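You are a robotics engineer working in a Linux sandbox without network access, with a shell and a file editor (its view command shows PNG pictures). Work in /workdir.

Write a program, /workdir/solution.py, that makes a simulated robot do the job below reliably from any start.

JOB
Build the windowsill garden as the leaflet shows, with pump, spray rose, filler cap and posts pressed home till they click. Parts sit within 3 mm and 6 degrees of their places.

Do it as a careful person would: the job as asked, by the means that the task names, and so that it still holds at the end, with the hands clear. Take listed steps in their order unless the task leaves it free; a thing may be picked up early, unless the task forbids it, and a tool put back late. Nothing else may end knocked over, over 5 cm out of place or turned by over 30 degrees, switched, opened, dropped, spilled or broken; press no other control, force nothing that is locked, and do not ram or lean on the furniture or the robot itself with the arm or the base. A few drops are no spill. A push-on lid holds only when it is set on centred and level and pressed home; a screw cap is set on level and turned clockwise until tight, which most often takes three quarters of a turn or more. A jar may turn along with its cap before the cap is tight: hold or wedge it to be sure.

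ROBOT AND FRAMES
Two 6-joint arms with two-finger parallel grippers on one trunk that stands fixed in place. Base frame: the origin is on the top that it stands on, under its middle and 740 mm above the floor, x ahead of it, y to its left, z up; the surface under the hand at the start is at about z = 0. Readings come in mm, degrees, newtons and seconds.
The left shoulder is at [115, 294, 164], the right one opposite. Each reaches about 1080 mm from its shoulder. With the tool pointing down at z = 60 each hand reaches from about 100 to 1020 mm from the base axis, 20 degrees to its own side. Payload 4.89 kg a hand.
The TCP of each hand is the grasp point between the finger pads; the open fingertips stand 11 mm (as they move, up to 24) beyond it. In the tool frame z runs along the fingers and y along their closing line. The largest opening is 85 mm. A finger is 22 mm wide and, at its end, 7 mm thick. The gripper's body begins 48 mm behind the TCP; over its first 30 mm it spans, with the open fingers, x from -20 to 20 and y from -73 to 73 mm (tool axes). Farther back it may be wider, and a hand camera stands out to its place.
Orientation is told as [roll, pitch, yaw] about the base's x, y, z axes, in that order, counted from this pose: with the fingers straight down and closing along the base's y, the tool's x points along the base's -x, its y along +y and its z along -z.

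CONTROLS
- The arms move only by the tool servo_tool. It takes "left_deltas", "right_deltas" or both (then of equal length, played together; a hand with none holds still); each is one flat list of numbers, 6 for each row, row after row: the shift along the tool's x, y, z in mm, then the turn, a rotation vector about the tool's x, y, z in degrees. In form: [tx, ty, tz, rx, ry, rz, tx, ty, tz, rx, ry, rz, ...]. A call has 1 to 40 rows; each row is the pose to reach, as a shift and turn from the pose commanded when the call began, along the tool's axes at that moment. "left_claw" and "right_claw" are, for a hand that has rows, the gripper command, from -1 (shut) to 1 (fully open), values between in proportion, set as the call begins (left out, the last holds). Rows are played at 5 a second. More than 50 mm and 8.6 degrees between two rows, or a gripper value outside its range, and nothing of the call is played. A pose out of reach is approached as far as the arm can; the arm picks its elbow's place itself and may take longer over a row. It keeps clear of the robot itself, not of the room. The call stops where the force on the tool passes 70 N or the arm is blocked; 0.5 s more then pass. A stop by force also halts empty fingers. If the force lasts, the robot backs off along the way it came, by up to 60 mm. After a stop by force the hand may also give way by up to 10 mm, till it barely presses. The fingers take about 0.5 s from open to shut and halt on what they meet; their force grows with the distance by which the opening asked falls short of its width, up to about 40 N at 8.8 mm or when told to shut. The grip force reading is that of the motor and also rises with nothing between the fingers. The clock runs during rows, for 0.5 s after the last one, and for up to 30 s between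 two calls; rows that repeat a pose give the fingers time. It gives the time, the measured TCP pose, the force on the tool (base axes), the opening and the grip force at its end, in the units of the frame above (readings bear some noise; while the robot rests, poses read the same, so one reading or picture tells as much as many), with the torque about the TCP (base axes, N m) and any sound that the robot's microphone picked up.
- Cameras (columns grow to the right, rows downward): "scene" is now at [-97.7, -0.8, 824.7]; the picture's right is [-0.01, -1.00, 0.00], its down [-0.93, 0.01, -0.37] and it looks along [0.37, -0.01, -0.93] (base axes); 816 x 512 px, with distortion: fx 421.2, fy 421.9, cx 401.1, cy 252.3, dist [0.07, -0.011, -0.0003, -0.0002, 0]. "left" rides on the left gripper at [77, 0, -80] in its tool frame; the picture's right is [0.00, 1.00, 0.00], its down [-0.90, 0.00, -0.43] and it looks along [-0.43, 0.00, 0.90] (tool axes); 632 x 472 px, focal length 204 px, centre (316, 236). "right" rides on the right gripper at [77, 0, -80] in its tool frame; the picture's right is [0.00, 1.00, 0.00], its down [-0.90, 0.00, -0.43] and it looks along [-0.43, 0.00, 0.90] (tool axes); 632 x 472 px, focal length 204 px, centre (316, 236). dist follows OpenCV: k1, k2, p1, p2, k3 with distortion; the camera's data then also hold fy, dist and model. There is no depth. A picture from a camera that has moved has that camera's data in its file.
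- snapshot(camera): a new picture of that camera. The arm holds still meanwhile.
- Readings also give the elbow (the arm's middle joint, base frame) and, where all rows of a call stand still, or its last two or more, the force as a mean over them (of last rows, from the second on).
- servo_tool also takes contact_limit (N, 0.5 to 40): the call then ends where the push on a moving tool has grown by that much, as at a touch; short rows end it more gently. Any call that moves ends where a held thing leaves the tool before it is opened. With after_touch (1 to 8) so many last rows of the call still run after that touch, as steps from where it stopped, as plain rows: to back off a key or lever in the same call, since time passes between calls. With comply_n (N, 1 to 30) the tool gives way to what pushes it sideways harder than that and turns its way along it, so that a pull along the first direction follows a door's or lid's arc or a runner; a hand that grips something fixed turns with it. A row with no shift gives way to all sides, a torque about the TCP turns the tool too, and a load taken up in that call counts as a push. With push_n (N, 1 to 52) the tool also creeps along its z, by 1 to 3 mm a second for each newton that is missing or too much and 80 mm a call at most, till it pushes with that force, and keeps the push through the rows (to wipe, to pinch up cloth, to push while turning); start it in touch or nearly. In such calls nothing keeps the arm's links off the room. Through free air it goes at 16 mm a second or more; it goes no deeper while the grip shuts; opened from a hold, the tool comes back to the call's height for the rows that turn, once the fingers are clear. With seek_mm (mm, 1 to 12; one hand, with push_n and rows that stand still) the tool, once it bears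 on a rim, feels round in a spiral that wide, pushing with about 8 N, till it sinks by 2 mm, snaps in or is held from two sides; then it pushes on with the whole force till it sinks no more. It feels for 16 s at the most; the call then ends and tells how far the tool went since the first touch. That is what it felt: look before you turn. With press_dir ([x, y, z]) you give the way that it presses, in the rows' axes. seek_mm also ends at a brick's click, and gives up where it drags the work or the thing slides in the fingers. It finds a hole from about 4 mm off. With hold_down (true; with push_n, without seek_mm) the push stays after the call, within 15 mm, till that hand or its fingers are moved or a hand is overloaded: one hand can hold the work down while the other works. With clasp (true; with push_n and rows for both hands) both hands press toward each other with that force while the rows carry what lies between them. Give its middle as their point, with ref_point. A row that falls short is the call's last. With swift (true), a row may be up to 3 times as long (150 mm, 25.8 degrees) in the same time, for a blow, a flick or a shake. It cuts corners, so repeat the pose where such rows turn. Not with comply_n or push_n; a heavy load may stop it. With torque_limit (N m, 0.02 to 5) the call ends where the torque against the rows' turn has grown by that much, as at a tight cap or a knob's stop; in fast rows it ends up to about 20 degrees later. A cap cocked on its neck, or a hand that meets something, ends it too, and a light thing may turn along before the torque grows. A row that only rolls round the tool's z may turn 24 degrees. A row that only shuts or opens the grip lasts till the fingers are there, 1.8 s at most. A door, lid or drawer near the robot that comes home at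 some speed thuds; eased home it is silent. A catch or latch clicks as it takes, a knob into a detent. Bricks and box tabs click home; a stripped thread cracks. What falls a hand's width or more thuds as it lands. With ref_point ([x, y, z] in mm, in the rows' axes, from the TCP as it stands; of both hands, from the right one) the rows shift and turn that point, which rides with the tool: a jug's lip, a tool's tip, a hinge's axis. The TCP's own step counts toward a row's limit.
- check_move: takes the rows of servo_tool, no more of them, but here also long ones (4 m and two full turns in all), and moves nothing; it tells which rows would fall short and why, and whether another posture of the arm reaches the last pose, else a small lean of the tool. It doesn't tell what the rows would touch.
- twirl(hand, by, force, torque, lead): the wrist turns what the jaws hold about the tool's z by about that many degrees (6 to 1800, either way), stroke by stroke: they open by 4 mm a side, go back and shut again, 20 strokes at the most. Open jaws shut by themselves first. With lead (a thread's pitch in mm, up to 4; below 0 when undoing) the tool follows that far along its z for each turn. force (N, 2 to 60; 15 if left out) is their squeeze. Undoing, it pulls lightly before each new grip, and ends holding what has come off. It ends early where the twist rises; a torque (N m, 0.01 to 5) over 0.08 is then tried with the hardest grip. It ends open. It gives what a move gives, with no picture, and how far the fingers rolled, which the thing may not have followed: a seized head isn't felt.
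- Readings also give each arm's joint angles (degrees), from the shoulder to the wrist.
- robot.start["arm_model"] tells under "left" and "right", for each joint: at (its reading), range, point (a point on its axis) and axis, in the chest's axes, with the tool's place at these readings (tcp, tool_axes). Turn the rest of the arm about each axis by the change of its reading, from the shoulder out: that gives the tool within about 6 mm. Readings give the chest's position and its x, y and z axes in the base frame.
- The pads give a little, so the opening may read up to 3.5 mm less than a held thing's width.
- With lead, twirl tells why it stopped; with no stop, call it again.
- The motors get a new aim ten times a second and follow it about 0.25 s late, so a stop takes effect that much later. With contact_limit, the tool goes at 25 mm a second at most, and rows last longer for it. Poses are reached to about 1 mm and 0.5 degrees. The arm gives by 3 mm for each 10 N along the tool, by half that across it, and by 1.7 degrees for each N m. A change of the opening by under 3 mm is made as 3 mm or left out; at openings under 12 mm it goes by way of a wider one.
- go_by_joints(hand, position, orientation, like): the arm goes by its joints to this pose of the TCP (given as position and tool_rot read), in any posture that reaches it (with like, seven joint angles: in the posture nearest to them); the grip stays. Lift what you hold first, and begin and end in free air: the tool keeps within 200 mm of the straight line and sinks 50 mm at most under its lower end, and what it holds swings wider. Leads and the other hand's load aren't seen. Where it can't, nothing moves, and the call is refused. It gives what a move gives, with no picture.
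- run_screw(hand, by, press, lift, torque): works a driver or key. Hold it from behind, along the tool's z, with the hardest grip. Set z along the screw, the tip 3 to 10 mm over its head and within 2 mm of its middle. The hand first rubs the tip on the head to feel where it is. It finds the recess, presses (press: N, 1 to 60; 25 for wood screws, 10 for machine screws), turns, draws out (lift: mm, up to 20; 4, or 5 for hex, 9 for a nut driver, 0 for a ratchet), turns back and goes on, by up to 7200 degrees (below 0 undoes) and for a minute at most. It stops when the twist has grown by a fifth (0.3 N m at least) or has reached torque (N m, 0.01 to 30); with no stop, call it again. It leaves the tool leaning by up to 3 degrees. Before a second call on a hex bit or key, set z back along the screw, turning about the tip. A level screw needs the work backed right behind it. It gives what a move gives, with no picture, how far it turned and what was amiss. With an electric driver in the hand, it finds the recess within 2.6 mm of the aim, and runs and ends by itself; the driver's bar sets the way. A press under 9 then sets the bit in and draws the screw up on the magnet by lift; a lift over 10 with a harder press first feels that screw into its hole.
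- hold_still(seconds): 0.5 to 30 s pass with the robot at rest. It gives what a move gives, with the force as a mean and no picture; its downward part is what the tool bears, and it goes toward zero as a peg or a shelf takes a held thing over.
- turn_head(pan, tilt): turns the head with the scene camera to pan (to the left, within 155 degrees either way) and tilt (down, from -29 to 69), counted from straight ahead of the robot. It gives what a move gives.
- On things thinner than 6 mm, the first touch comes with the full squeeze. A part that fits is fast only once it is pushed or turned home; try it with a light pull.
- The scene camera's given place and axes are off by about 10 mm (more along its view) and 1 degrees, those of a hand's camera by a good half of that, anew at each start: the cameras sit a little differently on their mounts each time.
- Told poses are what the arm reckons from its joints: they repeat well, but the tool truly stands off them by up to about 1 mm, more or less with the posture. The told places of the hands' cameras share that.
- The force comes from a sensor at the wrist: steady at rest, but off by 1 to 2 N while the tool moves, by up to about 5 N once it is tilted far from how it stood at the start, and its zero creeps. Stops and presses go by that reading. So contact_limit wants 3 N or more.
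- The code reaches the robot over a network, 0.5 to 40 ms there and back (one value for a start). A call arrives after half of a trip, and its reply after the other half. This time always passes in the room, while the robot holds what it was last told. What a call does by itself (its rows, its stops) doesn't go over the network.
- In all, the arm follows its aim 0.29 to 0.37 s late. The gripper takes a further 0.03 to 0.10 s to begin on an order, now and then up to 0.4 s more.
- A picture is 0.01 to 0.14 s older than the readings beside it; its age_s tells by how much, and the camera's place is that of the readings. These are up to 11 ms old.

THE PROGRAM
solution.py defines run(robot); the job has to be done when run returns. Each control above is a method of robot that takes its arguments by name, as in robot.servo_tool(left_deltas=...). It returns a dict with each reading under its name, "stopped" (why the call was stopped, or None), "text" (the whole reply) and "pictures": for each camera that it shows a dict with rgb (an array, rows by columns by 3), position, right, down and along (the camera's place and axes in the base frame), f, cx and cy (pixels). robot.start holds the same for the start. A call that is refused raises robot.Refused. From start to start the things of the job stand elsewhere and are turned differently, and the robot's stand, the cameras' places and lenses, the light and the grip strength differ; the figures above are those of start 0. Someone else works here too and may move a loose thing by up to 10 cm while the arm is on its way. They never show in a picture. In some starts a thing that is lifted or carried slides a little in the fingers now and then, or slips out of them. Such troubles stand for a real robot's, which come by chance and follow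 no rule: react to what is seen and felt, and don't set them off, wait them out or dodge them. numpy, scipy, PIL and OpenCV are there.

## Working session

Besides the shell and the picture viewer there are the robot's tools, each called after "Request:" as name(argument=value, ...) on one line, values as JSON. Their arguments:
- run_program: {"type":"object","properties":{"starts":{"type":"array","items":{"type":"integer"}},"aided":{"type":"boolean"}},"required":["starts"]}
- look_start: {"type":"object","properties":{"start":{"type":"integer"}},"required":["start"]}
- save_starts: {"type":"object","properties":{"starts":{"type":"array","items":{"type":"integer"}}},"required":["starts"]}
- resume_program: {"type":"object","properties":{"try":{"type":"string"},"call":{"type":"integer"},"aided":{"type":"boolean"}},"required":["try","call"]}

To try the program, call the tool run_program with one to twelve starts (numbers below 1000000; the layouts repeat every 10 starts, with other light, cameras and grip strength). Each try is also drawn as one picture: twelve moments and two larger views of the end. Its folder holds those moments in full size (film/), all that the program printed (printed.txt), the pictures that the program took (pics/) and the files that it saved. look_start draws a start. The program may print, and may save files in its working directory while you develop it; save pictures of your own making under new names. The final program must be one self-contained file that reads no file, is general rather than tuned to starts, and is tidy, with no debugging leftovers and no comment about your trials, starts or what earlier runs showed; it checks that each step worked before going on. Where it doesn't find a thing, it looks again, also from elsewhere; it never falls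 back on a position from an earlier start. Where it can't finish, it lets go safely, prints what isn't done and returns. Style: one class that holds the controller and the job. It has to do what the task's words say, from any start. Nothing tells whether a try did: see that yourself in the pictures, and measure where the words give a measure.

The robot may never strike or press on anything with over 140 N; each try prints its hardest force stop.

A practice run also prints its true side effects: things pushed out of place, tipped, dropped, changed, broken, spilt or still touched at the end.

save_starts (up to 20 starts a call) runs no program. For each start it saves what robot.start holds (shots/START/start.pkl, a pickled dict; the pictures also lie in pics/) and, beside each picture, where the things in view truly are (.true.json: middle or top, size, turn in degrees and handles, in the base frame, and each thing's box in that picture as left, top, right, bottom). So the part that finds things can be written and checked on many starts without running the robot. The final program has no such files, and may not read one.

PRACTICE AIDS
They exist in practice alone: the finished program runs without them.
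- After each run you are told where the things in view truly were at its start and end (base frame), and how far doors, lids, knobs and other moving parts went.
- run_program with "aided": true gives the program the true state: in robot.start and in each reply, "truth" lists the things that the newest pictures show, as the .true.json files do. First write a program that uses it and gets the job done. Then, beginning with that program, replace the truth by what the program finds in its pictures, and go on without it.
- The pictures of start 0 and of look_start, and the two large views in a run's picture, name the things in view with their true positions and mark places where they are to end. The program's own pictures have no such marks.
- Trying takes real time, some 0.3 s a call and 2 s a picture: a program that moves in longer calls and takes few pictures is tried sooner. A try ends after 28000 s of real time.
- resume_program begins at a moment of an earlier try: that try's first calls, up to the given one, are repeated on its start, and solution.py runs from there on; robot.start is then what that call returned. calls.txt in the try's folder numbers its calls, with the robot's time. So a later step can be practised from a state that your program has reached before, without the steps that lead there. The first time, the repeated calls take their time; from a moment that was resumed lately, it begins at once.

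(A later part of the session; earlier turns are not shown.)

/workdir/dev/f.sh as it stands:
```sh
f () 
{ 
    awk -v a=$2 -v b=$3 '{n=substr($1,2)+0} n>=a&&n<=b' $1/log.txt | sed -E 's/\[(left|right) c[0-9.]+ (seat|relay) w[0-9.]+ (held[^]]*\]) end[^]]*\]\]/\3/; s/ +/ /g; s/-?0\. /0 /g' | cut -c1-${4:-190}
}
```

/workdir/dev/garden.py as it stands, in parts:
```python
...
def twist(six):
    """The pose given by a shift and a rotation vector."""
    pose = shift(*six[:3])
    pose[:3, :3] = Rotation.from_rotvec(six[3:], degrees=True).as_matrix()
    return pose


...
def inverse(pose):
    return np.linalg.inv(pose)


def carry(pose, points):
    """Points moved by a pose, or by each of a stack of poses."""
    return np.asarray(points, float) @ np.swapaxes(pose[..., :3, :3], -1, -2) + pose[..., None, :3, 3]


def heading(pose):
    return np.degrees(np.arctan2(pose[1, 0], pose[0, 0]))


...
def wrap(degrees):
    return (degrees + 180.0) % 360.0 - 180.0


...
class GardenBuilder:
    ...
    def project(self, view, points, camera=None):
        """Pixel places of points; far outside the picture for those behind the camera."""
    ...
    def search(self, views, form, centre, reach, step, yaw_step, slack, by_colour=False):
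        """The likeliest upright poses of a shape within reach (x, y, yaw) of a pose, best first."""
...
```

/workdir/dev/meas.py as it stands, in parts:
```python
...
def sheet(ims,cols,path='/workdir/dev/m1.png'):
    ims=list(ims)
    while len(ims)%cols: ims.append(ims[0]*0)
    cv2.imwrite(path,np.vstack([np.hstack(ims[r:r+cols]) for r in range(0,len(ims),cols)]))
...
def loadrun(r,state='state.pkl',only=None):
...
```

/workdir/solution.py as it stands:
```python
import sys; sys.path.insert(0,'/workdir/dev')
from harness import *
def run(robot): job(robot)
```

```bash
cd /workdir; cp dev/solution_v22.py solution.py; python3 dev/brief.py 028_start101 028_start104 028_start106 028_start107 028_start109 2>&1 | cut -c1-900; ls runs/028_start108; tail -5 runs/028_start108/log.txt | cut -c1-200; cat runs/028_start108/crash.txt; tail -3 runs/028_start108/replies.txt | cut -c1-300; cat dev/brief.py; free -m
```

```text
== 028_start101
survey find_workplace=T find_large(holder)=<.......... <found bar [ 134. -241.   16.] tilt0 true[133.0, -241.0, 8.0]t0> find_large(bar)=<.... hunt(rose)
[74 t181] 0 pump: take(R 28.9r) 0.61 take(R 19.4r) -3.0 take(R 3.0s) 5.44 0.74 press28(32) 1.29 SNAP press52(29) | 1,-0 z6
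[177 t379] 1 rose: take(R 2.9s) 7.99 SNAP press28(10)
[213 t424] 2 deck: take(R 2.9s) <slid [ 0.5 -0.2 -5.9] 0.1> -0.6 ver.9 | -0,-1 z61
[252 t476] 3 cap: take(R 4.3s) 0.00 SNAP press28(19)
[285 t520] 4 dipstick: take(R 5.3s) -0.0 ver.89 | -0,-44 z18
[317 t564] 5 basket: take(R 4.6s) 0.42 ver.85 | -98,-34 z39
[349 t607] 6 basket: take(R 5.0s) -0.4 ver.87 | -97,34 z39
[381 t650] 7 basket: take(R 5.1s) 0.20 ver.89 | 99,-33 z39
[413 t694] 8 basket: take(R 14.0r) 0.45 take(R 4.9s) -0.0 ver.89 | 99,33 z39
[469 t775] 9 pod: take(R 4.9s) -0.6 ver.92 | -99,-33 z42
[501 t822] 10 pod: take(R 16.6r) 0.06 take(R 4.7s) -1.4 ver.91 | -97,33 z42
[557 t910] 11 pod: take(L 19.1r) -0.1 take(L 4.7s) -0.7 ver.91 | 97,-34 z42
[614 t1002] 12 pod: take(R 20.5r) RAIS lose(pod) recover... <found pod [800.  26.  30.] tilt0 true[800.0, 26.0, 32.0]t0> hunt(pod) seek take(R 5.2s) -0.5 ver.92 | 100,34 z42
[677 t1112] 13 dome: take(R 2.4s) -0.2 ver.8 | -98,-34 z73
[709 t1153] 14 dome: take(R 2.6s) -0.9 ver.82 | -98,34 z73
[741 t1195] 15 dome: take(R 2.9s) -0.6 ver.73 | 98,-33 z73
[773 t1237] 16 dome: take(L 4.1s) -0.0 ver.73 | 98,32 z73
[806 t1285] 17 post: take(R 2.8s) 1.60 SNAP press28(26)
[843 t1341] 18 post: take(R 2.3s) 1.83 SNAP press28(14)
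[875 t1384] 19 bar: take(L 7.6s) <slid [-0.   0.2 -7.9] 0.2> 0.08 ver.91 | -0,0 z172
== 028_start104
survey find_workplace=T find_large(holder)=<.......... <found bar [  92. -299.   16.] tilt0 true[93.0, -299.0, 8.0]t0> find_large(bar)=<....... hunt(rose)
[87 t261] 0 pump: take(L 25.5r)=False take(L 29.2r) -0.4 take(L 22.8r) -2.7 take(R 4.9s) 5.28 5.38 5.18 5.38 3.18 5.38 5.18 3.18 3.28 4.88 5.18 5.18 5.38 4.88 4.98 3.08 insert=False -0.5 put_back... seek_garden take(R 4.5s) 1.43 SNAP press28(23) | 0,0 z6
[312 t631] 1 rose: take(R 12.8r) 0.44 take(R 2.8s) 2.01 SNAP press28(9) | 0,0 z34
[367 t713] 2 deck: take(R 3.1s) 1.06 ver.9 | 0,1 z61
[406 t771] 3 cap: take(L 4.7s) -0.0 SNAP press28(28) | 1,42 z74
[442 t825] 4 dipstick: take(L 6.7s) 0.45 ver.85 | -0,-45 z18
[474 t872] 5 basket: take(L 5.0s) 0.01 ver.6 | -98,-34 z39
[506 t923] 6 basket: take(L 5.3s) -0.3 ver.59 | -99,32 z39
[538 t974] 7 basket: take(R 5.3s) 0.58 ver.76 | 99,-33 z39
[571 t1026] 8 basket: take(L 6.6s) 0.33 ver.69 | 98,32 z39
[604 t1074] 9 pod: take(L 4.2s) 0.06 ver.91 | -97,-34 z42
[636 t1122] 10 pod: take(L 4.6s) 0.16 ver.92 | -98,32 z42
[668 t1170] 11 pod: take(L 5.2s) -0.7 ver.91 | 99,-34 z42
[700 t1217] 12 pod: take(R 8.1s) 1.85 ver.91 | 99,33 z42
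[733 t1268] 13 dome: take(L 3.8s) 0.07 ver.7 | -97,-34 z73
[766 t1318] 14 dome: take(R 4.7s) 11.1 13.4 3.65 ver.76 | -97,33 z73
[811 t1381] 15 dome: take(R 5.5s) 0.03 ver.8 | 99,-33 z73
[844 t1430] 16 dome: take(L 12.5s) 1.80 ver.78 | 99,32 z73
[879 t1509] 17 post: take(R 2.9s) -0.8 SNAP press28(24)
[914 t1562] 18 post: take(R 2.1s) -1.1 SNAP press28(26)
[950 t1620] 19 bar: take(L 23.3r) <slid [ 0.2  0.8 -6.6] 10.0> 0.76 take(L 3.3s)=RAISED lose(bar) recover.. <found bar [419. 443.  16.] tilt0 true[420.0, 444.0, 8.0]t0> find_large(bar)=< seek take(L 2.8s) 0.49 ver.87 | 0,-1 z172
== 028_start106
survey find_workplace=T find_large(holder)=<.......... <found bar [-176. -189.   16.] tilt0 true[-176.0, -189.0, 8.0]t0> find_large(bar)=<........ hunt(rose)
[93 t281] 0 pump: take(L 40.8r) 0.21 take(L 32.2r) 0.26 take(L 9.5s) 0.97 SNAP press28(17) | 1,2 z6
[175 t440] 1 rose: take(L 3.2s) 1.81 SNAP press28(14)
[207 t487] 2 deck: take(L 3.1s) 0.23 ver.89 | 1,1 z61
[246 t548] 3 cap: take(L 4.4s) 0.60 SNAP press28(26)
[280 t596] 4 dipstick: take(L 6.1s) 1.22 ver.82 | 1,-44 z18
[312 t642] 5 basket: take(L 4.9s) -0.2 ver.71 | -97,-33 z39
[344 t691] 6 basket: take(L 5.6s) 0.10 ver.68 | -97,34 z39
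[376 t739] 7 basket: lose(basket) take(R 5.8s)=False... <found basket [235. 346.  30.] tilt0 true[235.0, 346.0, 23.0]t0> hunt(basket) seek take(L 8.8s) 1.24 ver.77 | 98,-33 z39
[430 t859] 8 basket: take(R 8.9s) 1.18 ver.72 | 98,33 z39
[463 t912] 9 pod: take(R 4.8s) 0.43 ver.91 | -98,-32 z42
[496 t960] 10 pod: take(L 5.1s) <slid [-0.   0.1  3.3] 0.0> 1.73 ver.89 | -97,33 z42
[529 t1012] 11 pod: take(L 4.8s) 1.15 ver.93 | 99,-33 z42
[561 t1058] 12 pod: take(L 4.9s) 0.20 ver.93 | 99,34 z42
[593 t1102] 13 dome: take(R 4.3s) 1.21 ver.75 | -99,-33 z73
[626 t1151] 14 dome: take(L 7.8s) 1.96 ver.75 | -96,33 z73
[659 t1203] 15 dome: take(L 7.1s) -0.1 ver.58 | 99,-34 z73
[692 t1253] 16 dome: take(R 12.8s) -0.8 ver.67 | 98,33 z73
[726 t1312] 17 post: take(R 3.0s) 21.0 -0.0 SNAP press28(19)
[765 t1367] 18 post: take(R 2.6s) -4.2 -3.3 press28(0) 4.38 SNAP press52(27)
[814 t1446] 19 bar: take(R 7.7s) 0.31 ver.84 | -2,1 z172
== 028_start107
survey find_workplace=T find_large(holder)=<.......... <found bar [122.  30.  16.] tilt0 true[122.0, 29.0, 8.0]t0> find_large(bar)=<....... hunt(rose)
[85 t218] 0 pump: take(L 27.8r) 0.22 take(L 19.5r) 1.23 take(L 2.9s) 4.90 4.70 4.50 2.60 2.70 4.60 4.80 2.50 4.80 4.50 4.30 4.50 4.50 4.50 4.40 2.80 insert=False -0.3 put_back... seek_garden take(L 4.5s) 0.63 SNAP press28(29) | 0,-0 z6
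[305 t574] 1 rose: take(L 2.8s) 10.0 1.38 SNAP press28(12) | 0,-0 z34
[343 t627] 2 deck: take(R 3.4s) -0.1 ver.89 | 0,1 z61
[383 t688] 3 cap: take(L 4.2s) 0.92 SNAP press28(24) | 1,45 z74
[421 t744] 4 dipstick: take(R 6.7s) -0.2 ver.9 | -0,-45 z18
[454 t796] 5 basket: take(R 4.7s) -0.2 ver.86 | -98,-33 z39
[486 t839] 6 basket: take(R 4.8s) -0.2 ver.87 | -97,32 z39
[518 t885] 7 basket: take(R 4.9s) -0.1 ver.88 | 98,-33 z39
[550 t929] 8 basket: take(R 17.1r) 0.64 take(L 5.1s) 0.79 ver.73 | 97,33 z39
[607 t1020] 9 pod: take(R 5.5s) -0.7 ver.92 | -96,-34 z42
[640 t1075] 10 pod: take(R 13.9r) 0.12 take(R 4.7s) 0.72 ver.91 | -98,33 z42
[696 t1162] 11 pod: take(L 14.7r) 0.13 take(L 4.9s) -1.2 ver.84 | 98,-33 z42
[753 t1255] 12 pod: take(L 18.4r) 0.05 take(L 4.5s) -0.9 ver.87 | 97,33 z42
[809 t1341] 13 dome: take(L 2.4s) -0.9 ver.78 | -99,-33 z73
[841 t1383] 14 dome: take(L 2.6s) -0.7 ver.74 | -97,32 z73
[873 t1426] 15 dome: take(L 2.6s) -1.4 ver.77 | 99,-33 z73
[905 t1468] 16 dome: take(L 2.7s) 0.39 ver.74 | 98,32 z73
[937 t1512] 17 post: take(L 2.3s) 2.17 SNAP press28(26) | -153,1 z22
[974 t1565] 18 post: take(L 1.9s) 3.86 SNAP press28(21)
[1008 t1611] 19 bar: take(L 12.1r) 0.31 take(L 1.9s) -0.2 ver.91 | 0,1 z172
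== 028_start109
survey find_workplace=T find_large(holder)=<.......... <found bar [156. -92.  16.] tilt0 true[156.0, -92.0, 8.0]t0> find_large(bar)=<........ hunt(rose)
[90 t231] 0 pump: take(L 30.8r) 0.73 take(L 19.4r) -3.6 take(L 3.4s) 4.36 1.46 SNAP press28(25) | 1,-0 z6
[179 t407] 1 rose: take(L 2.8s) 9.11 2.11 SNAP press28(12)
[217 t456] 2 deck: take(L 2.8s) 0.78 ver.89 | 1,-0 z61
[256 t506] 3 cap: take(L 4.1s) 0.52 SNAP press28(19)
[290 t552] 4 dipstick: take(L 4.8s) 0.34 ver.84 | -0,-45 z18
[322 t595] 5 basket: take(L 4.6s) 0.13 ver.7 | -97,-34 z39
[354 t640] 6 basket: take(L 4.7s) 0.77 ver.76 | -98,32 z39
[386 t684] 7 basket: take(L 4.7s) 0.90 ver.72 | 97,-34 z39
[418 t728] 8 basket: take(L 17.1r) 0.63 take(L 4.7s) 0.13 ver.7 | 98,32 z39
[474 t814] 9 pod: take(L 4.1s) 1.30 ver.91 | -98,-34 z42
[506 t860] 10 pod: take(L 13.5r) 0.03 take(L 4.2s) 0.63 ver.89 | -97,33 z42
[562 t951] 11 pod: take(R 17.2r) -0.2 take(R 4.5s) -0.9 ver.88 | 97,-32 z42
[619 t1046] 12 pod: take(L 21.0r) 0.13 take(L 4.2s) 0.95 ver.92 | 98,33 z42
[676 t1138] 13 dome: take(L 2.5s) 1.15 ver.81 | -99,-34 z73
[708 t1181] 14 dome: take(L 2.6s) 0.31 ver.83 | -98,32 z73
[740 t1224] 15 dome: take(R 4.7s) 0.06 ver.72 | 98,-33 z73
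[773 t1274] 16 dome: take(L 12.7s) 1.37 ver.66 | 97,33 z73
[806 t1330] 17 post: take(R 2.7s) 0.31 SNAP press28(18)
[841 t1388] 18 post: take(R 2.0s) 2.29 SNAP press28(13)
[873 t1432] 19 bar: take(R 2.8s) <slid [-0.2  0.1 -5.4] 0.2> 0.92 ver.9 | 1,-1 z172
import re,sys,glob
for r in sys.argv[1:]:
    p=r if '/' in r else sorted(glob.glob(f'/workdir/runs/{r}*'))[0]; out=[]; print('==',p.split('/')[-1])
    cur='survey'; F=sup=lastw=''
    for l in open(p+'/log.txt'):
        m=re.match(r'\[(\d+) t(\d+)\] +(\S+) ?(.*)',l)
        if not m: continue
        n,t,w,rest=m.groups(); res=rest.split('-> ')[-1].strip()
        if w=='play' and ' F [' in rest: F=round(float(rest.split(' F [')[1].split(']')[0].split()[2]))
        if w=='fit' and rest.split()[0] in cur.split(':')[0] and 'sup' in rest: sup=(sup if lastw=='fit' and sup else '') or rest.split('sup ')[1].strip()[1:]
        lastw=w
        if w=='STEP': print(cur); cur=f'[{n} t{t}] '+' '.join(rest.split()[:2])+':'
        elif w=='take': cur+=' take'+re.search(r'\[(left|right) c([\d.]+) (\w)',rest).expand(r'(\1 \2\3)').replace('left','L').replace('right','R')+('' if res=='True' else '='+res)
        elif w=='lower': cur+=' '+res[:4]
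        elif w=='catches': cur+=' X'*(res=='True')
        elif w=='press': cur+=' press'+rest.split()[1]+f'({F})'
        elif w=='lid_on_top': cur+=' lid='+res[0]
        elif w=='leaning': cur+='~'
        elif w=='verify': cur+=f' ver{sup}'+'=F'*(res!='True')
        elif w=='play' and 'snap' in rest: cur+=' SNAP'
        elif w=='play' and re.search('thud|crack|reach|blocked|left the|force on the tool passed',rest): cur+=' !'+re.search('thud|crack|reach|blocked|left the|passed',rest).group()
        elif w in('lose','recover','hunt','seek','seek_garden','put_back','find_large','find_workplace','drag'): cur+=f' {w}'+(re.search(r'\w+',rest).group().join('()') if w in('lose','hunt','find_large') else '')+('' if res=='None' else '='+res[:1])
        elif w=='look_at': cur+='.' if res!='None' else '?'
        elif w in('insert','carry_to','preview') and res!='True': cur+=f' {w}={res}'
        elif w=='TRUTH': c=[float(x) for x in re.findall(r'-?[\d.]+',rest.split('[',1)[1])]; cur+=f' | {c[0]:.0f},{c[1]:.0f} z{c[3]:.0f}'+(f' tilt{c[5]}' if c[5] else '')
        elif w=='NOTE': cur+=' <'+rest.strip()+'>'
    print(cur)
               total        used        free      shared  buff/cache   available
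Mem:            3984         341        3634          13         248        3643
Swap:              0           0           0ls: cannot access 'runs/028_start108': No such file or directory
tail: cannot open 'runs/028_start108/log.txt' for reading: No such file or directory
cat: runs/028_start108/crash.txt: No such file or directory
tail: cannot open 'runs/028_start108/replies.txt' for reading: No such file or directory
```

```bash
cd /workdir/runs; export OMP_NUM_THREADS=1; cat ../dev/t62.py; for s in 104 107; do echo == $s; awk '/STEP 0/{p=1} /STEP 1 /{p=0} p' 028_start$s/log.txt | grep -E "fit|note_grip|find_seat|lower|insert|seek_garden|set_down" | awk '/note_grip.*seat/{n++; c=0} n>=1{c++; if(c<13||/seek_garden/) print}' | cut -c1-190 | sed 's/  */ /g'; done
```

```text
from meas import *
g,V=loadrun(sys.argv[1],only=lambda v:False); kind=sys.argv[2]; a,b=map(int,sys.argv[3:5])
for v in V:
    T=[t for t in v.truth or [] if t['name'].split()[-1]==kind]
    if a<=v.call<=b and v.tag=='insert' and T:
        tank=[p for k,p in v.things if k=='tank'][0]; t=min(T,key=lambda t:norm(t['centre']-v.tool[:3,3]))
        print(v.index,'true in tank',carry(inverse(tank),[t['centre']])[0].round(1),'tcp',carry(inverse(tank),[v.tool[:3,3]])[0].round(1),'yaw',round(wrap(t['yaw']-heading(tank)),1),'tilt',t['tilt'],'tank',tank[:3,3].round(1),round(heading(tank),1))
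== 104
[154 t402] note_grip <pump [488.2 220.9 -1. ]> [right c4.9 seat w32 held[ 0.9 0.3 -33.5 0. -0. -180. ] end[306. 90. 6.]] v36 -> None
[159 t412] fit tank (v37) moved [ 0.6 -0.21 -0.41] [ 0. 0. -0.02] sup 0.87
[159 t412] fit (v37) moved [-0.16 0.17 0. ] [0. 0. 0.] sup 0.87
[159 t412] find_seat v37 <tank [307. 89.7 -0.4]> [ -0. -0. 6. 0. 0. 180.] -> [ 306.83 89.86 5.59 -0. -0. -131.79]
[162 t415] fit tank (v38) moved [-0.45 -0.58 -0.32] [ 0. 0. -0.05] sup 0.75
[162 t415] fit (v38) moved [-0.32 -0.39 0. ] [0. 0. 0.] sup 0.67
[162 t415] find_seat v38 <tank [307. 89.7 -0.4]> [ -0. -0. 6. 0. 0. 180.] -> [ 306.67 89.3 5.59 -0. -0. -131.79]
[165 t418] fit tank (v39) moved [ 0.25 0.21 -0.17] [ 0. 0. -0.04] sup 0.75
[168 t423] lower right [ 306.33 88.46 39.12 73.51 -164.31 -0. ] 6 -> 5.28
[171 t426] fit tank (v40) moved [ 0.06 -0.23 -0.33] [ 0. 0. -0.09] sup 0.74
[174 t431] lower right [ 307.06 89.28 39.12 73.51 -164.31 -0. ] 6 -> 5.38
[177 t433] fit tank (v41) moved [ 0.53 0.5 -0.38] [ 0. 0. -0.07] sup 0.75
[278 t578] seek_garden -> None
[290 t598] note_grip <pump [490.5 222.5 -0.2]> [right c4.5 seat w32 held[ 0.4 0.1 -33.5 -0. 0. 0. ] end[307. 90. 6.]] v61 -> None
[295 t607] fit tank (v62) moved [ 0.57 -0.01 -0.57] [ 0. 0. -0.02] sup 0.86
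[295 t607] fit (v62) moved [-0.18 0.19 0. ] [ 0. 0. -0.] sup 0.85
[295 t607] find_seat v62 <tank [307.2 89.7 -0.6]> [ 0. 0. 6. 0. 0. -0.] -> [306.98 89.86 5.43 0. 0. 48.19]
[298 t611] fit tank (v63) moved [-0.08 0.02 -0.18] [0. 0. 0.02] sup 0.76
[298 t611] fit (v63) moved [-0.04 -0.05 0. ] [ 0. 0. -0.] sup 0.72
[298 t611] find_seat v63 <tank [307.2 89.7 -0.6]> [ 0. 0. 6. 0. 0. -0.] -> [307.12 89.62 5.43 0. 0. 48.19]
[301 t614] fit tank (v64) moved [ 0.17 -0.04 -0.31] [ 0. 0. -0.02] sup 0.73
[304 t619] lower right [306.95 89.29 38.97 -73.45 164.33 0. ] 6 -> 1.43
[312 t631] insert <pump [307.1 89.6 5.4]> [right c4.5 seat w32 held[ 0.4 0.1 -33.5 -0. 0. 0. ] end[307. 90. 5.]] <tank [307.2 89.7 -0.6]> [ 0. 0. 6. 0. 0. -0.] -> T
== 107
[145 t350] note_grip <pump [724.1 117.4 -0.9]> [left c2.9 seat w32 held[ 1.2 0.1 -33.5 -0. 0. -0.4] end[554. -96. 6.]] v35 -> None
[150 t358] fit tank (v36) moved [ 0.43 -0.39 0.36] [0. 0. 0.05] sup 0.87
[150 t358] fit (v36) moved [-0.18 0.14 0. ] [ 0. 0. -0.] sup 0.83
[150 t358] find_seat v36 <tank [554.2 -96.3 0.4]> [ 0. 0. 6. 0. 0. 180.] -> [554.03 -96.17 6.36 0. 0. 3.54]
[153 t362] fit tank (v37) moved [ 0.2 0.18 -0. ] [0. 0. 0.04] sup 0.81
[153 t362] fit (v37) moved [0.05 0.15 0. ] [ 0. 0. -0.] sup 0.77
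[153 t362] find_seat v37 <tank [554.2 -96.3 0.4]> [ 0. 0. 6. 0. 0. 180.] -> [554.26 -96.17 6.36 0. 0. 3.54]
[156 t364] fit tank (v38) moved [0.24 0.14 0.32] [ 0. 0. -0.04] sup 0.75
[159 t369] lower left [553.07 -96.38 39.9 -6.12 179.89 0.01] 6 -> 4.90
[162 t372] fit tank (v39) moved [-0.26 -0.03 0.12] [ 0. 0. -0.] sup 0.73
[165 t377] lower left [554.17 -96.31 39.9 -6.12 179.89 0.01] 6 -> 4.70
[168 t379] fit tank (v40) moved [-0.35 0.2 0.03] [0. 0. 0.09] sup 0.73
[269 t521] seek_garden -> None
[281 t540] note_grip <pump [722.6 117.9 -0.2]> [left c4.5 seat w32 held[ -0.3 0.3 -33.5 0. 0. -0.3] end[554. -96. 6.]] v60 -> None
[286 t549] fit tank (v61) moved [ 0.28 -0.31 0.44] [0. 0. 0.04] sup 0.88
[286 t549] fit (v61) moved [-0.18 0.12 0. ] [ 0. 0. -0.] sup 0.88
[286 t549] find_seat v61 <tank [554.1 -96.1 0.4]> [ 0. 0. 6. 0. 0. 180.] -> [553.97 -96. 6.44 0. 0. 3.56]
[289 t553] fit tank (v62) moved [ 0.36 -0.04 0.17] [0. 0. 0.03] sup 0.78
[289 t553] fit (v62) moved [0.24 0.1 0. ] [ 0. 0. -0.] sup 0.75
[289 t553] find_seat v62 <tank [554.1 -96.1 0.4]> [ 0. 0. 6. 0. 0. 180.] -> [554.39 -96.02 6.44 0. 0. 3.56]
[292 t556] fit tank (v63) moved [-0.4 -0.04 -0.04] [0. 0. 0.05] sup 0.71
[295 t561] lower left [554.74 -96.34 39.97 -6.12 179.89 -0. ] 6 -> 0.63
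[305 t574] insert <pump [554.4 -96. 6.4]> [left c4.5 seat w32 held[ -0.3 0.3 -33.5 0. 0. -0.3] end[554. -96. 6.]] <tank [554.1 -96.1 0.4]> [ 0. 0. 6. 0. 0. 180.]
```

```bash
cd /workdir/runs; export OMP_NUM_THREADS=1; . ../dev/f.sh; f 028_start107 122 146 170 | sed 's/  */ /g'; cd ../dev; python3 t62.py 028_start107 pump 148 260 | cut -c1-100;  python3 t62.py 028_start104 pump 158 200 | cut -c1-100; cat > t76.py <<'E'
from meas import *
ims=[]
for run,ks in(('028_start107',(34,35,38,60)),('028_start104',(35,36,39,61))):
    g,V=loadrun(run,only=lambda v:v.index in ks)
    for k in ks:
        v=V[k]; c=g.project(v,carry(v.tool,[[0,0,12]]))[0]; ims.append(cv2.resize(cv2.getRectSubPix(((v.rgb[...,::-1]/255.)**0.5*255).astype(np.uint8),(130,130),tuple(map(float,c))),(325,325),interpolation=cv2.INTER_CUBIC)[::-1,::-1])
        print(run,k,[(carry(inverse(v.tool),[t['centre']]).round(1),t['tilt'],round(wrap(t['yaw']-heading(v.tool)))) for t in v.truth if 'pump' in t['name']])
sheet(ims,4)
E
python3 t76.py
```

```text
[123 t309] take <pump [745.4 188.9 14.9]> held[-12.9 -0.2 -26.7 37.5 37.5 84.2] -> True
[124 t315] carry_to <pump [745.4 188.9 14.9]> held[-12.9 -0.2 -26.7 37.5 37.5 84.2] -> True
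[126 t316] fit basket (v32) moved [-0.67 -0.88 0 ] [0 0 0.] sup 0.77
[126 t316] confirm <basket [593.1 47.5 0 ]> (v32) -> True
[126 t316] fit cap (v32) moved [ 0.33 -0.73 0 ] [0 0 0.] sup 0.87
[126 t316] confirm <cap [819.4 70.1 0 ]> (v32) -> True
[126 t316] fit basket (v32) moved [-1.08 -0.65 0 ] [0 0 0.] sup 0.64
[126 t316] confirm <basket [600.8 154.9 0 ]> (v32) -> True
[126 t316] check_grip v32 [0.78 0.78]
[128 t324] play l 34 None {'contact_limit': 4} err [0.61 0.35 5.43] F [0.6 0.15 1.15] gap 44.0 34.3 : the force on the tool changed by as much as 
[129 t326] play l 3 None {} err [0.19 0.12 2.26] F [-0.4 0.55 5.25] gap 44.0 33.9 
[129 t326] lower left [722.09 127.05 26.97 98.86 98.82 -43.95] 8 -> 1.23
[131 t328] play l 3 52.0 {} err [-0.71 -0.18 0.9 ] F [ 0.87 -0.46 0.83] gap 52.0 0.0 
[133 t331] set_down <pump [721.7 115.9 -0.5]> held[-12.9 -0.2 -26.7 37.5 37.5 84.2] -> True
[135 t338] play l 3 46.0 {} err [-0.64 -0.54 0.67] F [ 1.86 -0.35 -0.33] gap 46.1 0.0 
[137 t339] fit basket (v33) moved [0.62 0.88 0 ] [0 0 0.] sup 0.71
[137 t339] confirm <basket [593.7 48.4 0 ]> (v33) -> True
[137 t339] fit cap (v33) moved [0.39 0.39 0 ] [0 0 0.] sup 0.88
[137 t339] confirm <cap [819.8 70.5 0 ]> (v33) -> True
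[137 t339] fit basket (v33) moved [1.22 0.45 0 ] [0 0 0.] sup 0.78
[137 t339] confirm <basket [602. 155.4 0 ]> (v33) -> True
[137 t339] fit pump (v33) moved [0.79 1.96 0 ] [0 0 1.24] sup 0.82
[137 t339] confirm <pump [722.5 117.9 -0.5]> (v33) -> True
[139 t345] play l 19 None {'contact_limit': 4} err [ 0.37 0.29 -0.23] F [ 0.12 0 -0.04] gap 46.1 0.0 
[141 t346] fit pump (v33 v34) moved [ 0.3 -0.14 0 ] [ 0 0 -0.3] sup 0.79
[141 t346] fit pump (v34) moved [-0.02 -0.01 0 ] [0 0 0.01] sup 0.72
[141 t346] confirm <pump [722.8 117.8 -0.5]> (v33 v34) -> True
[143 t348] play l 3 22 {} err [-0.23 -0.36 -0.43] F [-0.56 0.22 0.11] gap 32.0 34.2 
[145 t350] fit pump (v35) moved [1.2 0.14 0 ] [0 0 -0.36] sup 0.69
[145 t350] note_grip <pump [724.1 117.4 -0.9]> held[ 1.2 0.1 -33.5 0 0 -0.4] v35 -> None
36 true in tank [  1.7  -0.  103. ] tcp [  1.5  -0.1 115.5] yaw -179.5 tilt 1 tank [553.7 -95.9   0.
37 true in tank [ 1.2  0.6 57.6] tcp [ 1.2  0.2 70.4] yaw -179.5 tilt 0 tank [554.2 -96.3   0.4] -17
38 true in tank [ 1.2 -0.4 39.6] tcp [ 1.4  0.1 52.4] yaw -179.5 tilt 0 tank [554.2 -96.3   0.4] -17
39 true in tank [ 1.2 -0.4 38.6] tcp [ 1.2 -0.5 51. ] yaw -179.5 tilt 1 tank [554.2 -96.3   0.4] -17
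40 true in tank [ 0.1 -1.3 39.6] tcp [-0.  -0.8 51.7] yaw -179.5 tilt 1 tank [554.2 -96.3   0.4] -17
41 true in tank [ 3.2  0.5 39.6] tcp [ 2.3  0.  52.1] yaw -179.5 tilt 0 tank [554.2 -96.3   0.4] -17
42 true in tank [ 1.2  0.6 39.6] tcp [ 0.8  0.9 51.8] yaw -179.5 tilt 0 tank [554.2 -96.3   0.4] -17
43 true in tank [ 1.1 -1.4 39.6] tcp [ 0.3 -1.1 51.6] yaw -179.5 tilt 1 tank [554.2 -96.3   0.4] -17
44 true in tank [ 2.2  0.5 38.6] tcp [ 1.8  0.9 51.5] yaw -179.5 tilt 0 tank [554.2 -96.3   0.4] -17
45 true in tank [ 2.1 -1.4 38.6] tcp [ 2.  -1.1 51.3] yaw -179.5 tilt 1 tank [554.2 -96.3   0.4] -17
46 true in tank [-0.8 -0.3 39.6] tcp [-0.9  0.  52.2] yaw -179.5 tilt 0 tank [554.2 -96.3   0.4] -17
47 true in tank [ 0.1 -1.3 39.6] tcp [ 0.  -1.  52.1] yaw -179.5 tilt 0 tank [554.2 -96.3   0.4] -17
48 true in tank [ 4.2  0.4 39.6] tcp [ 3.9  0.8 52.1] yaw -179.5 tilt 0 tank [554.2 -96.3   0.4] -17
49 true in tank [ 3.1 -1.5 38.6] tcp [ 3.2 -1.  51.4] yaw -179.5 tilt 1 tank [554.2 -96.3   0.4] -17
50 true in tank [-0.8  0.7 39.6] tcp [-1.6  0.6 52. ] yaw -179.5 tilt 1 tank [554.2 -96.3   0.4] -17
51 true in tank [ 3.2 -0.5 39.6] tcp [ 3.4 -0.1 51.5] yaw -179.5 tilt 0 tank [554.2 -96.3   0.4] -17
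52 true in tank [ 1.3  1.6 39.6] tcp [ 1.   2.  51.7] yaw -179.5 tilt 0 tank [554.2 -96.3   0.4] -17
53 true in tank [ 2.1 -2.4 38.6] tcp [ 1.3 -1.8 51.5] yaw -179.5 tilt 1 tank [554.2 -96.3   0.4] -17
37 true in tank [ -0.2   0.4 103. ] tcp [ -0.4  -0.1 115.1] yaw 179.8 tilt 0 tank [306.4  89.9   0. 
38 true in tank [-1.2  0.3 57.4] tcp [-1.2 -0.1 70.1] yaw 179.8 tilt 0 tank [307.   89.7  -0.4] 48.2
39 true in tank [-1.2  0.3 40.4] tcp [-1.  -0.1 53.2] yaw -179.2 tilt 1 tank [307.   89.7  -0.4] 48.
40 true in tank [-1.2  0.3 39.4] tcp [-0.9 -0.  51.7] yaw 179.8 tilt 0 tank [307.   89.7  -0.4] 48.2
41 true in tank [ 0.2  0.2 39.4] tcp [ 0.3 -0.6 51.9] yaw 179.8 tilt 0 tank [307.   89.7  -0.4] 48.2
42 true in tank [-1.2  0.3 40.4] tcp [-2.   0.2 52.5] yaw 179.8 tilt 1 tank [307.   89.7  -0.4] 48.2
43 true in tank [-1.3 -1.1 39.4] tcp [-1.1 -1.6 51.6] yaw 179.8 tilt 0 tank [307.   89.7  -0.4] 48.2
44 true in tank [-0.4  0.9 39.4] tcp [-0.5  0.7 51.8] yaw -179.2 tilt 0 tank [307.   89.7  -0.4] 48.
028_start107 34 [(array([[ 0.9, -1.2, 12.9]]), 0, 179)]
028_start107 35 [(array([[ 0.7, -0.3, 12.6]]), 0, 180)]
028_start107 38 [(array([[-0.2,  0.5, 12.8]]), 0, -180)]
028_start107 60 [(array([[ 1. ,  0.4, 13.3]]), 0, -180)]
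028_start104 35 [(array([[ 0.8, -0.5, 13.2]]), 0, 0)]
028_start104 36 [(array([[-0. , -0.8, 12.5]]), 0, 0)]
028_start104 39 [(array([[ 0.3,  0.3, 12.8]]), 1, 0)]
028_start104 61 [(array([[ 1.1,  0.7, 13.3]]), 0, -180)]
```

View /workdir/dev/m1.png

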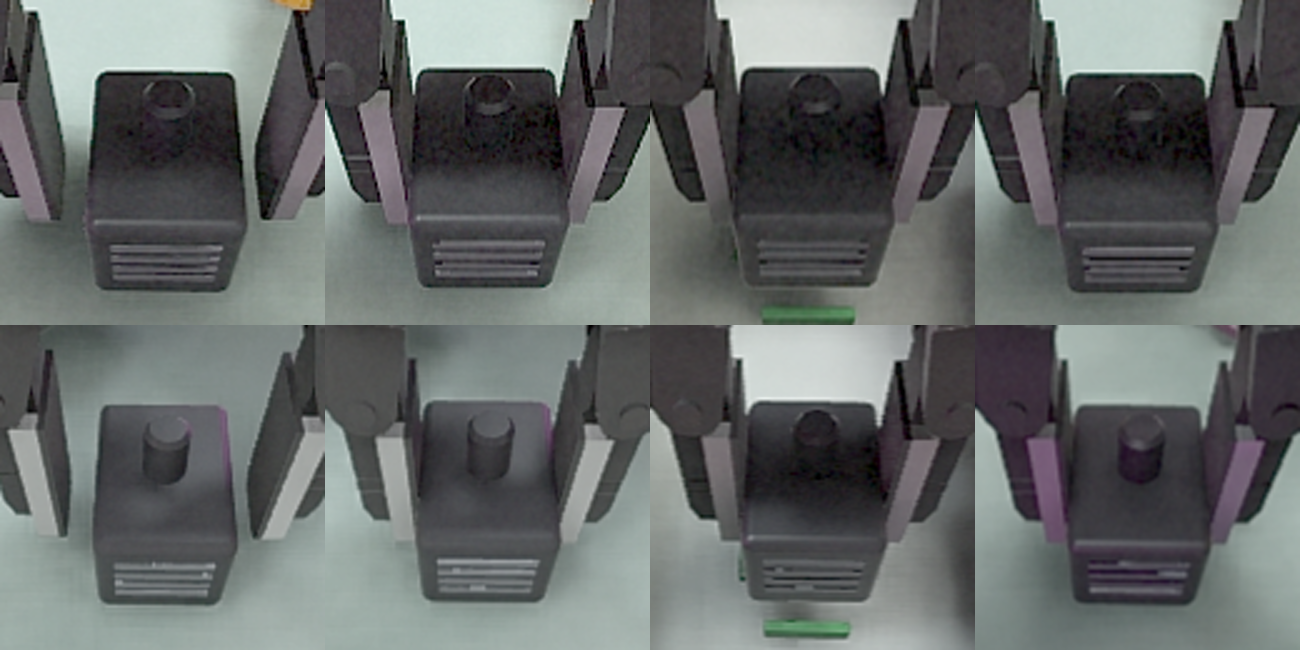

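```bash
cd /workdir/dev; export OMP_NUM_THREADS=1; cat > t77.py <<'E'
"""per insertion: believed z at grip, held x, and tool-frame contact places relative to the first aim"""
from meas import *
import re
def arr(s): return np.array(s.split(),float)
for p in sorted(glob.glob('/workdir/runs/02[3578]_*')):
    L=open(p+'/log.txt').read().split('\n'); cur=None; conf={}
    for l in L:
        m=re.search(r' confirm <(\w+) \[([^]]*)\]',l)
        if m: conf[m.group(1)]=arr(m.group(2))
        m=re.search(r'note_grip <(\w+) \[([^]]*)\]> \[(\w+) c\S+ seat w\S+ held\[([^]]*)\]',l)
        if m: cur=dict(kind=m.group(1),p=arr(m.group(2)),held=arr(m.group(4)),pr=[],c=conf[m.group(1)])
        m=re.search(r"contact_limit': 4} err \[([^]]*)\]",l)
        if m: err=arr(m.group(1))
        m=re.search(r' lower \w+ \[([^]]*)\] \S+ -> (\S+)',l)
        if m and cur: T=twist(arr(m.group(1))); cur.setdefault('T',T); cur['pr'].append(((T[:3,3]+err-cur['T'][:3,3])@cur['T'][:3,:2],float(m.group(2))))
        if (' press ' in l or ' insert ' in l or 'recover' in l) and cur:
            if cur['kind'] in sys.argv[1:] and cur['pr']: print(p[-3:],cur['kind'],'z',cur['c'][2],cur['p'][2],'hx',cur['held'][0],cur['held'][1],*[f"({a[0]:.1f},{a[1]:.1f}){h:.1f}" for a,h in cur['pr'][:11]])
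            cur=None
E
python3 t77.py pump
```

```text
t51 pump z 0.0 -0.2 hx 0.5 -0.3 (-0.4,-0.2)1.4
t52 pump z -0.5 -1.3 hx 1.6 -0.1 (0.3,0.0)4.5 (-0.6,-0.0)-0.2
t55 pump z -0.5 -0.2 hx 0.4 0.1 (0.0,-0.0)5.6 (-1.1,-0.1)1.4
t56 pump z -0.5 -0.6 hx -0.3 0.1 (0.0,-0.1)0.8
t57 pump z -0.5 -0.8 hx 0.5 0.2 (-0.1,-0.4)4.5 (-1.2,0.1)-0.2
t59 pump z -0.5 -0.5 hx 0.6 -0.3 (-0.1,0.0)4.4 (-0.4,0.1)4.5 (0.5,0.8)4.5 (-0.4,-1.5)4.3 (-0.7,0.3)4.3 (0.6,-0.2)4.7 (0.8,0.6)4.7 (-2.0,-1.1)4.8 (-1.6,1.2)2.8 (1.3,-1.0)4.4 (1.5,1.0)4.4
t90 pump z 0.0 0.1 hx 0.7 0.1 (-0.2,0.2)1.5
t91 pump z 0.0 0.4 hx -0.3 -0.1 (-0.3,0.0)1.9
t92 pump z 0.0 -0.2 hx 0.8 -0.1 (0.0,0.2)1.1
t93 pump z -0.5 0.1 hx 0.5 -0.2 (-0.3,0.2)1.5
t94 pump z -0.5 -0.3 hx 0.6 0.4 (0.1,-0.2)3.8 (-1.6,0.1)4.2 (0.9,0.3)5.8 (-0.4,-0.9)3.8 (-1.2,1.1)3.7 (-0.1,-0.8)3.7 (0.7,0.6)5.7 (-1.5,-1.1)5.7 (-1.3,0.4)5.8 (1.4,-1.3)5.7 (1.4,1.0)5.9
t94 pump z 0.0 0.7 hx 0.1 0.3 (0.1,-0.3)3.9 (-2.0,0.2)1.2
t95 pump z -0.5 -0.3 hx 0.1 -0.1 (0.6,0.3)1.4
101 pump z -0.5 -0.4 hx 0.6 -0.3 (0.7,-0.2)5.4 (-1.0,0.4)0.7
104 pump z -0.5 -1.0 hx 0.9 0.3 (0.2,-0.4)5.3 (-0.4,0.2)5.4 (1.2,-0.4)5.2 (0.1,-0.7)5.4 (-0.9,1.3)3.2 (0.9,-1.0)5.4 (0.7,0.4)5.2 (-1.4,-1.2)3.2 (-1.7,0.7)3.3 (1.2,-0.5)4.9 (1.7,0.4)5.2
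104 pump z -0.5 -0.2 hx 0.4 0.1 (-0.3,0.5)1.4
106 pump z -0.5 -0.4 hx 0.5 -0.1 (-0.4,0.2)1.0
107 pump z -0.5 -0.9 hx 1.2 0.1 (-0.1,-0.2)4.9 (-1.2,-0.1)4.7 (1.3,-0.3)4.5 (-0.5,-1.0)2.6 (-1.1,0.7)2.7 (0.4,-1.0)4.6 (0.5,1.0)4.8 (-1.4,-1.5)2.5 (-2.1,0.5)4.8 (1.4,-1.1)4.5 (0.6,1.1)4.3
107 pump z -0.5 -0.2 hx -0.3 0.3 (-0.2,-0.2)0.6
109 pump z -0.5 -0.3 hx 0.3 -0.3 (-0.0,0.4)4.4 (-1.0,0.1)1.5
```

```bash
cd /workdir/dev; export OMP_NUM_THREADS=1; for k in rose cap dome post dipstick basket pod; do python3 t77.py $k > o1; echo $k $(wc -l < o1) $(awk '{s+=$7; q+=$7*$7} END{print "hx mean",s/NR,"rms",sqrt(q/NR)}' o1); grep -E "\).*\(" o1 | cut -c1-170; done
```

```text
rose 17 hx mean 0.00588235 rms 0.420784
t56 rose z 0.0 0.3 hx -0.2 0.3 (-0.2,-0.1)10.5 (-1.0,0.0)10.5 (0.7,-0.2)8.5 (-0.7,-1.1)11.1 (-0.4,0.9)10.5 (0.2,-0.3)9.1 (0.0,0.6)8.1 (-2.3,-1.0)12.0 (-1.8,0.8)11.7 (0.8,
t90 rose z 0.0 0.2 hx -0.2 -0.1 (0.0,-0.6)10.8 (-1.1,0.4)11.8 (0.9,-0.4)2.3
t91 rose z 0.0 0.3 hx -0.2 -0.0 (-0.1,0.0)8.3 (-1.2,-0.1)11.1 (0.6,-0.5)9.1 (-0.9,-0.6)10.8 (-0.1,0.4)11.1 (0.5,-0.8)2.0
107 rose z 0.0 0.3 hx -0.4 0.3 (-0.7,0.4)10.1 (-1.3,0.1)1.4
109 rose z 0.0 -0.8 hx 0.6 -0.0 (-0.6,0.1)9.1 (-0.7,-0.0)2.1
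cap 23 hx mean 0.0826087 rms 0.420662
t57 cap z 0.0 0.1 hx 0.2 -0.0 (0.2,0.2)5.9 (-1.1,-0.5)5.6 (0.8,-0.0)6.0 (-1.0,-1.1)8.4 (-0.4,0.6)8.2 (0.7,-0.3)-0.5
t90 cap z 0.0 0.2 hx -0.0 0.3 (-0.1,-0.5)7.2 (-0.8,0.2)7.3 (0.7,-0.1)7.4 (-0.5,-0.4)7.4 (-0.0,0.5)7.0 (0.2,-0.6)7.1 (0.6,0.7)1.0
dome 72 hx mean -0.372222 rms 2.77629
t70 dome z 0.0 -0.9 hx 0.9 -0.1 (-0.0,0.4)38.2 (-0.5,0.0)37.9 (1.1,0.1)38.2 (-0.7,-0.7)38.1 (0.6,1.7)37.9 (1.0,-0.4)37.7 (0.8,0.7)37.6 (-1.4,-0.7)37.7 (-0.9,1.3)37.4 (2.2
t70 dome z 0.0 0.8 hx -0.5 0.1 (0.1,-0.7)4.6 (-2.2,-0.5)2.2
t92 dome z 0.0 -0.5 hx 7.9 -0.9 (4.4,0.6)12.5 (3.6,-0.1)12.5 (5.3,-0.5)7.8 (3.6,-0.5)12.0 (4.0,0.1)10.4 (4.6,-0.2)7.7 (4.3,1.3)12.4 (2.0,-1.0)11.6 (2.7,0.9)11.8 (2.3,-1.3
104 dome z 0.0 0.5 hx -0.2 0.0 (0.3,0.1)11.2 (-0.6,0.1)13.4 (0.4,-0.1)3.6
post 37 hx mean -2.90811 rms 17.1395
t76 post z 7.0 7.9 hx -0.1 -0.4 (-0.0,0.4)23.2 (-1.4,-0.1)2.2
t92 post z 9.0 9.8 hx -0.7 0.4 (0.4,-0.0)28.4 (-0.7,-0.0)26.4 (1.1,0.4)4.5
106 post z 5.0 5.1 hx -0.2 -0.3 (-0.1,-0.4)21.1 (-1.2,-0.5)-0.1
106 post z -2.0 -1.7 hx -0.7 -0.1 (0.4,-0.2)-4.2 (-1.1,0.2)-3.3
dipstick 17 hx mean -1.95922e-17 rms 0.583095
t95 dipstick z 0.0 0.2 hx -0.5 0.3 (0.4,0.1)50.5 (-1.6,-0.2)54.8 (1.0,0.3)-0.2
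basket 74 hx mean 0.0635135 rms 0.466586
pod 73 hx mean 0.110959 rms 0.43115
```

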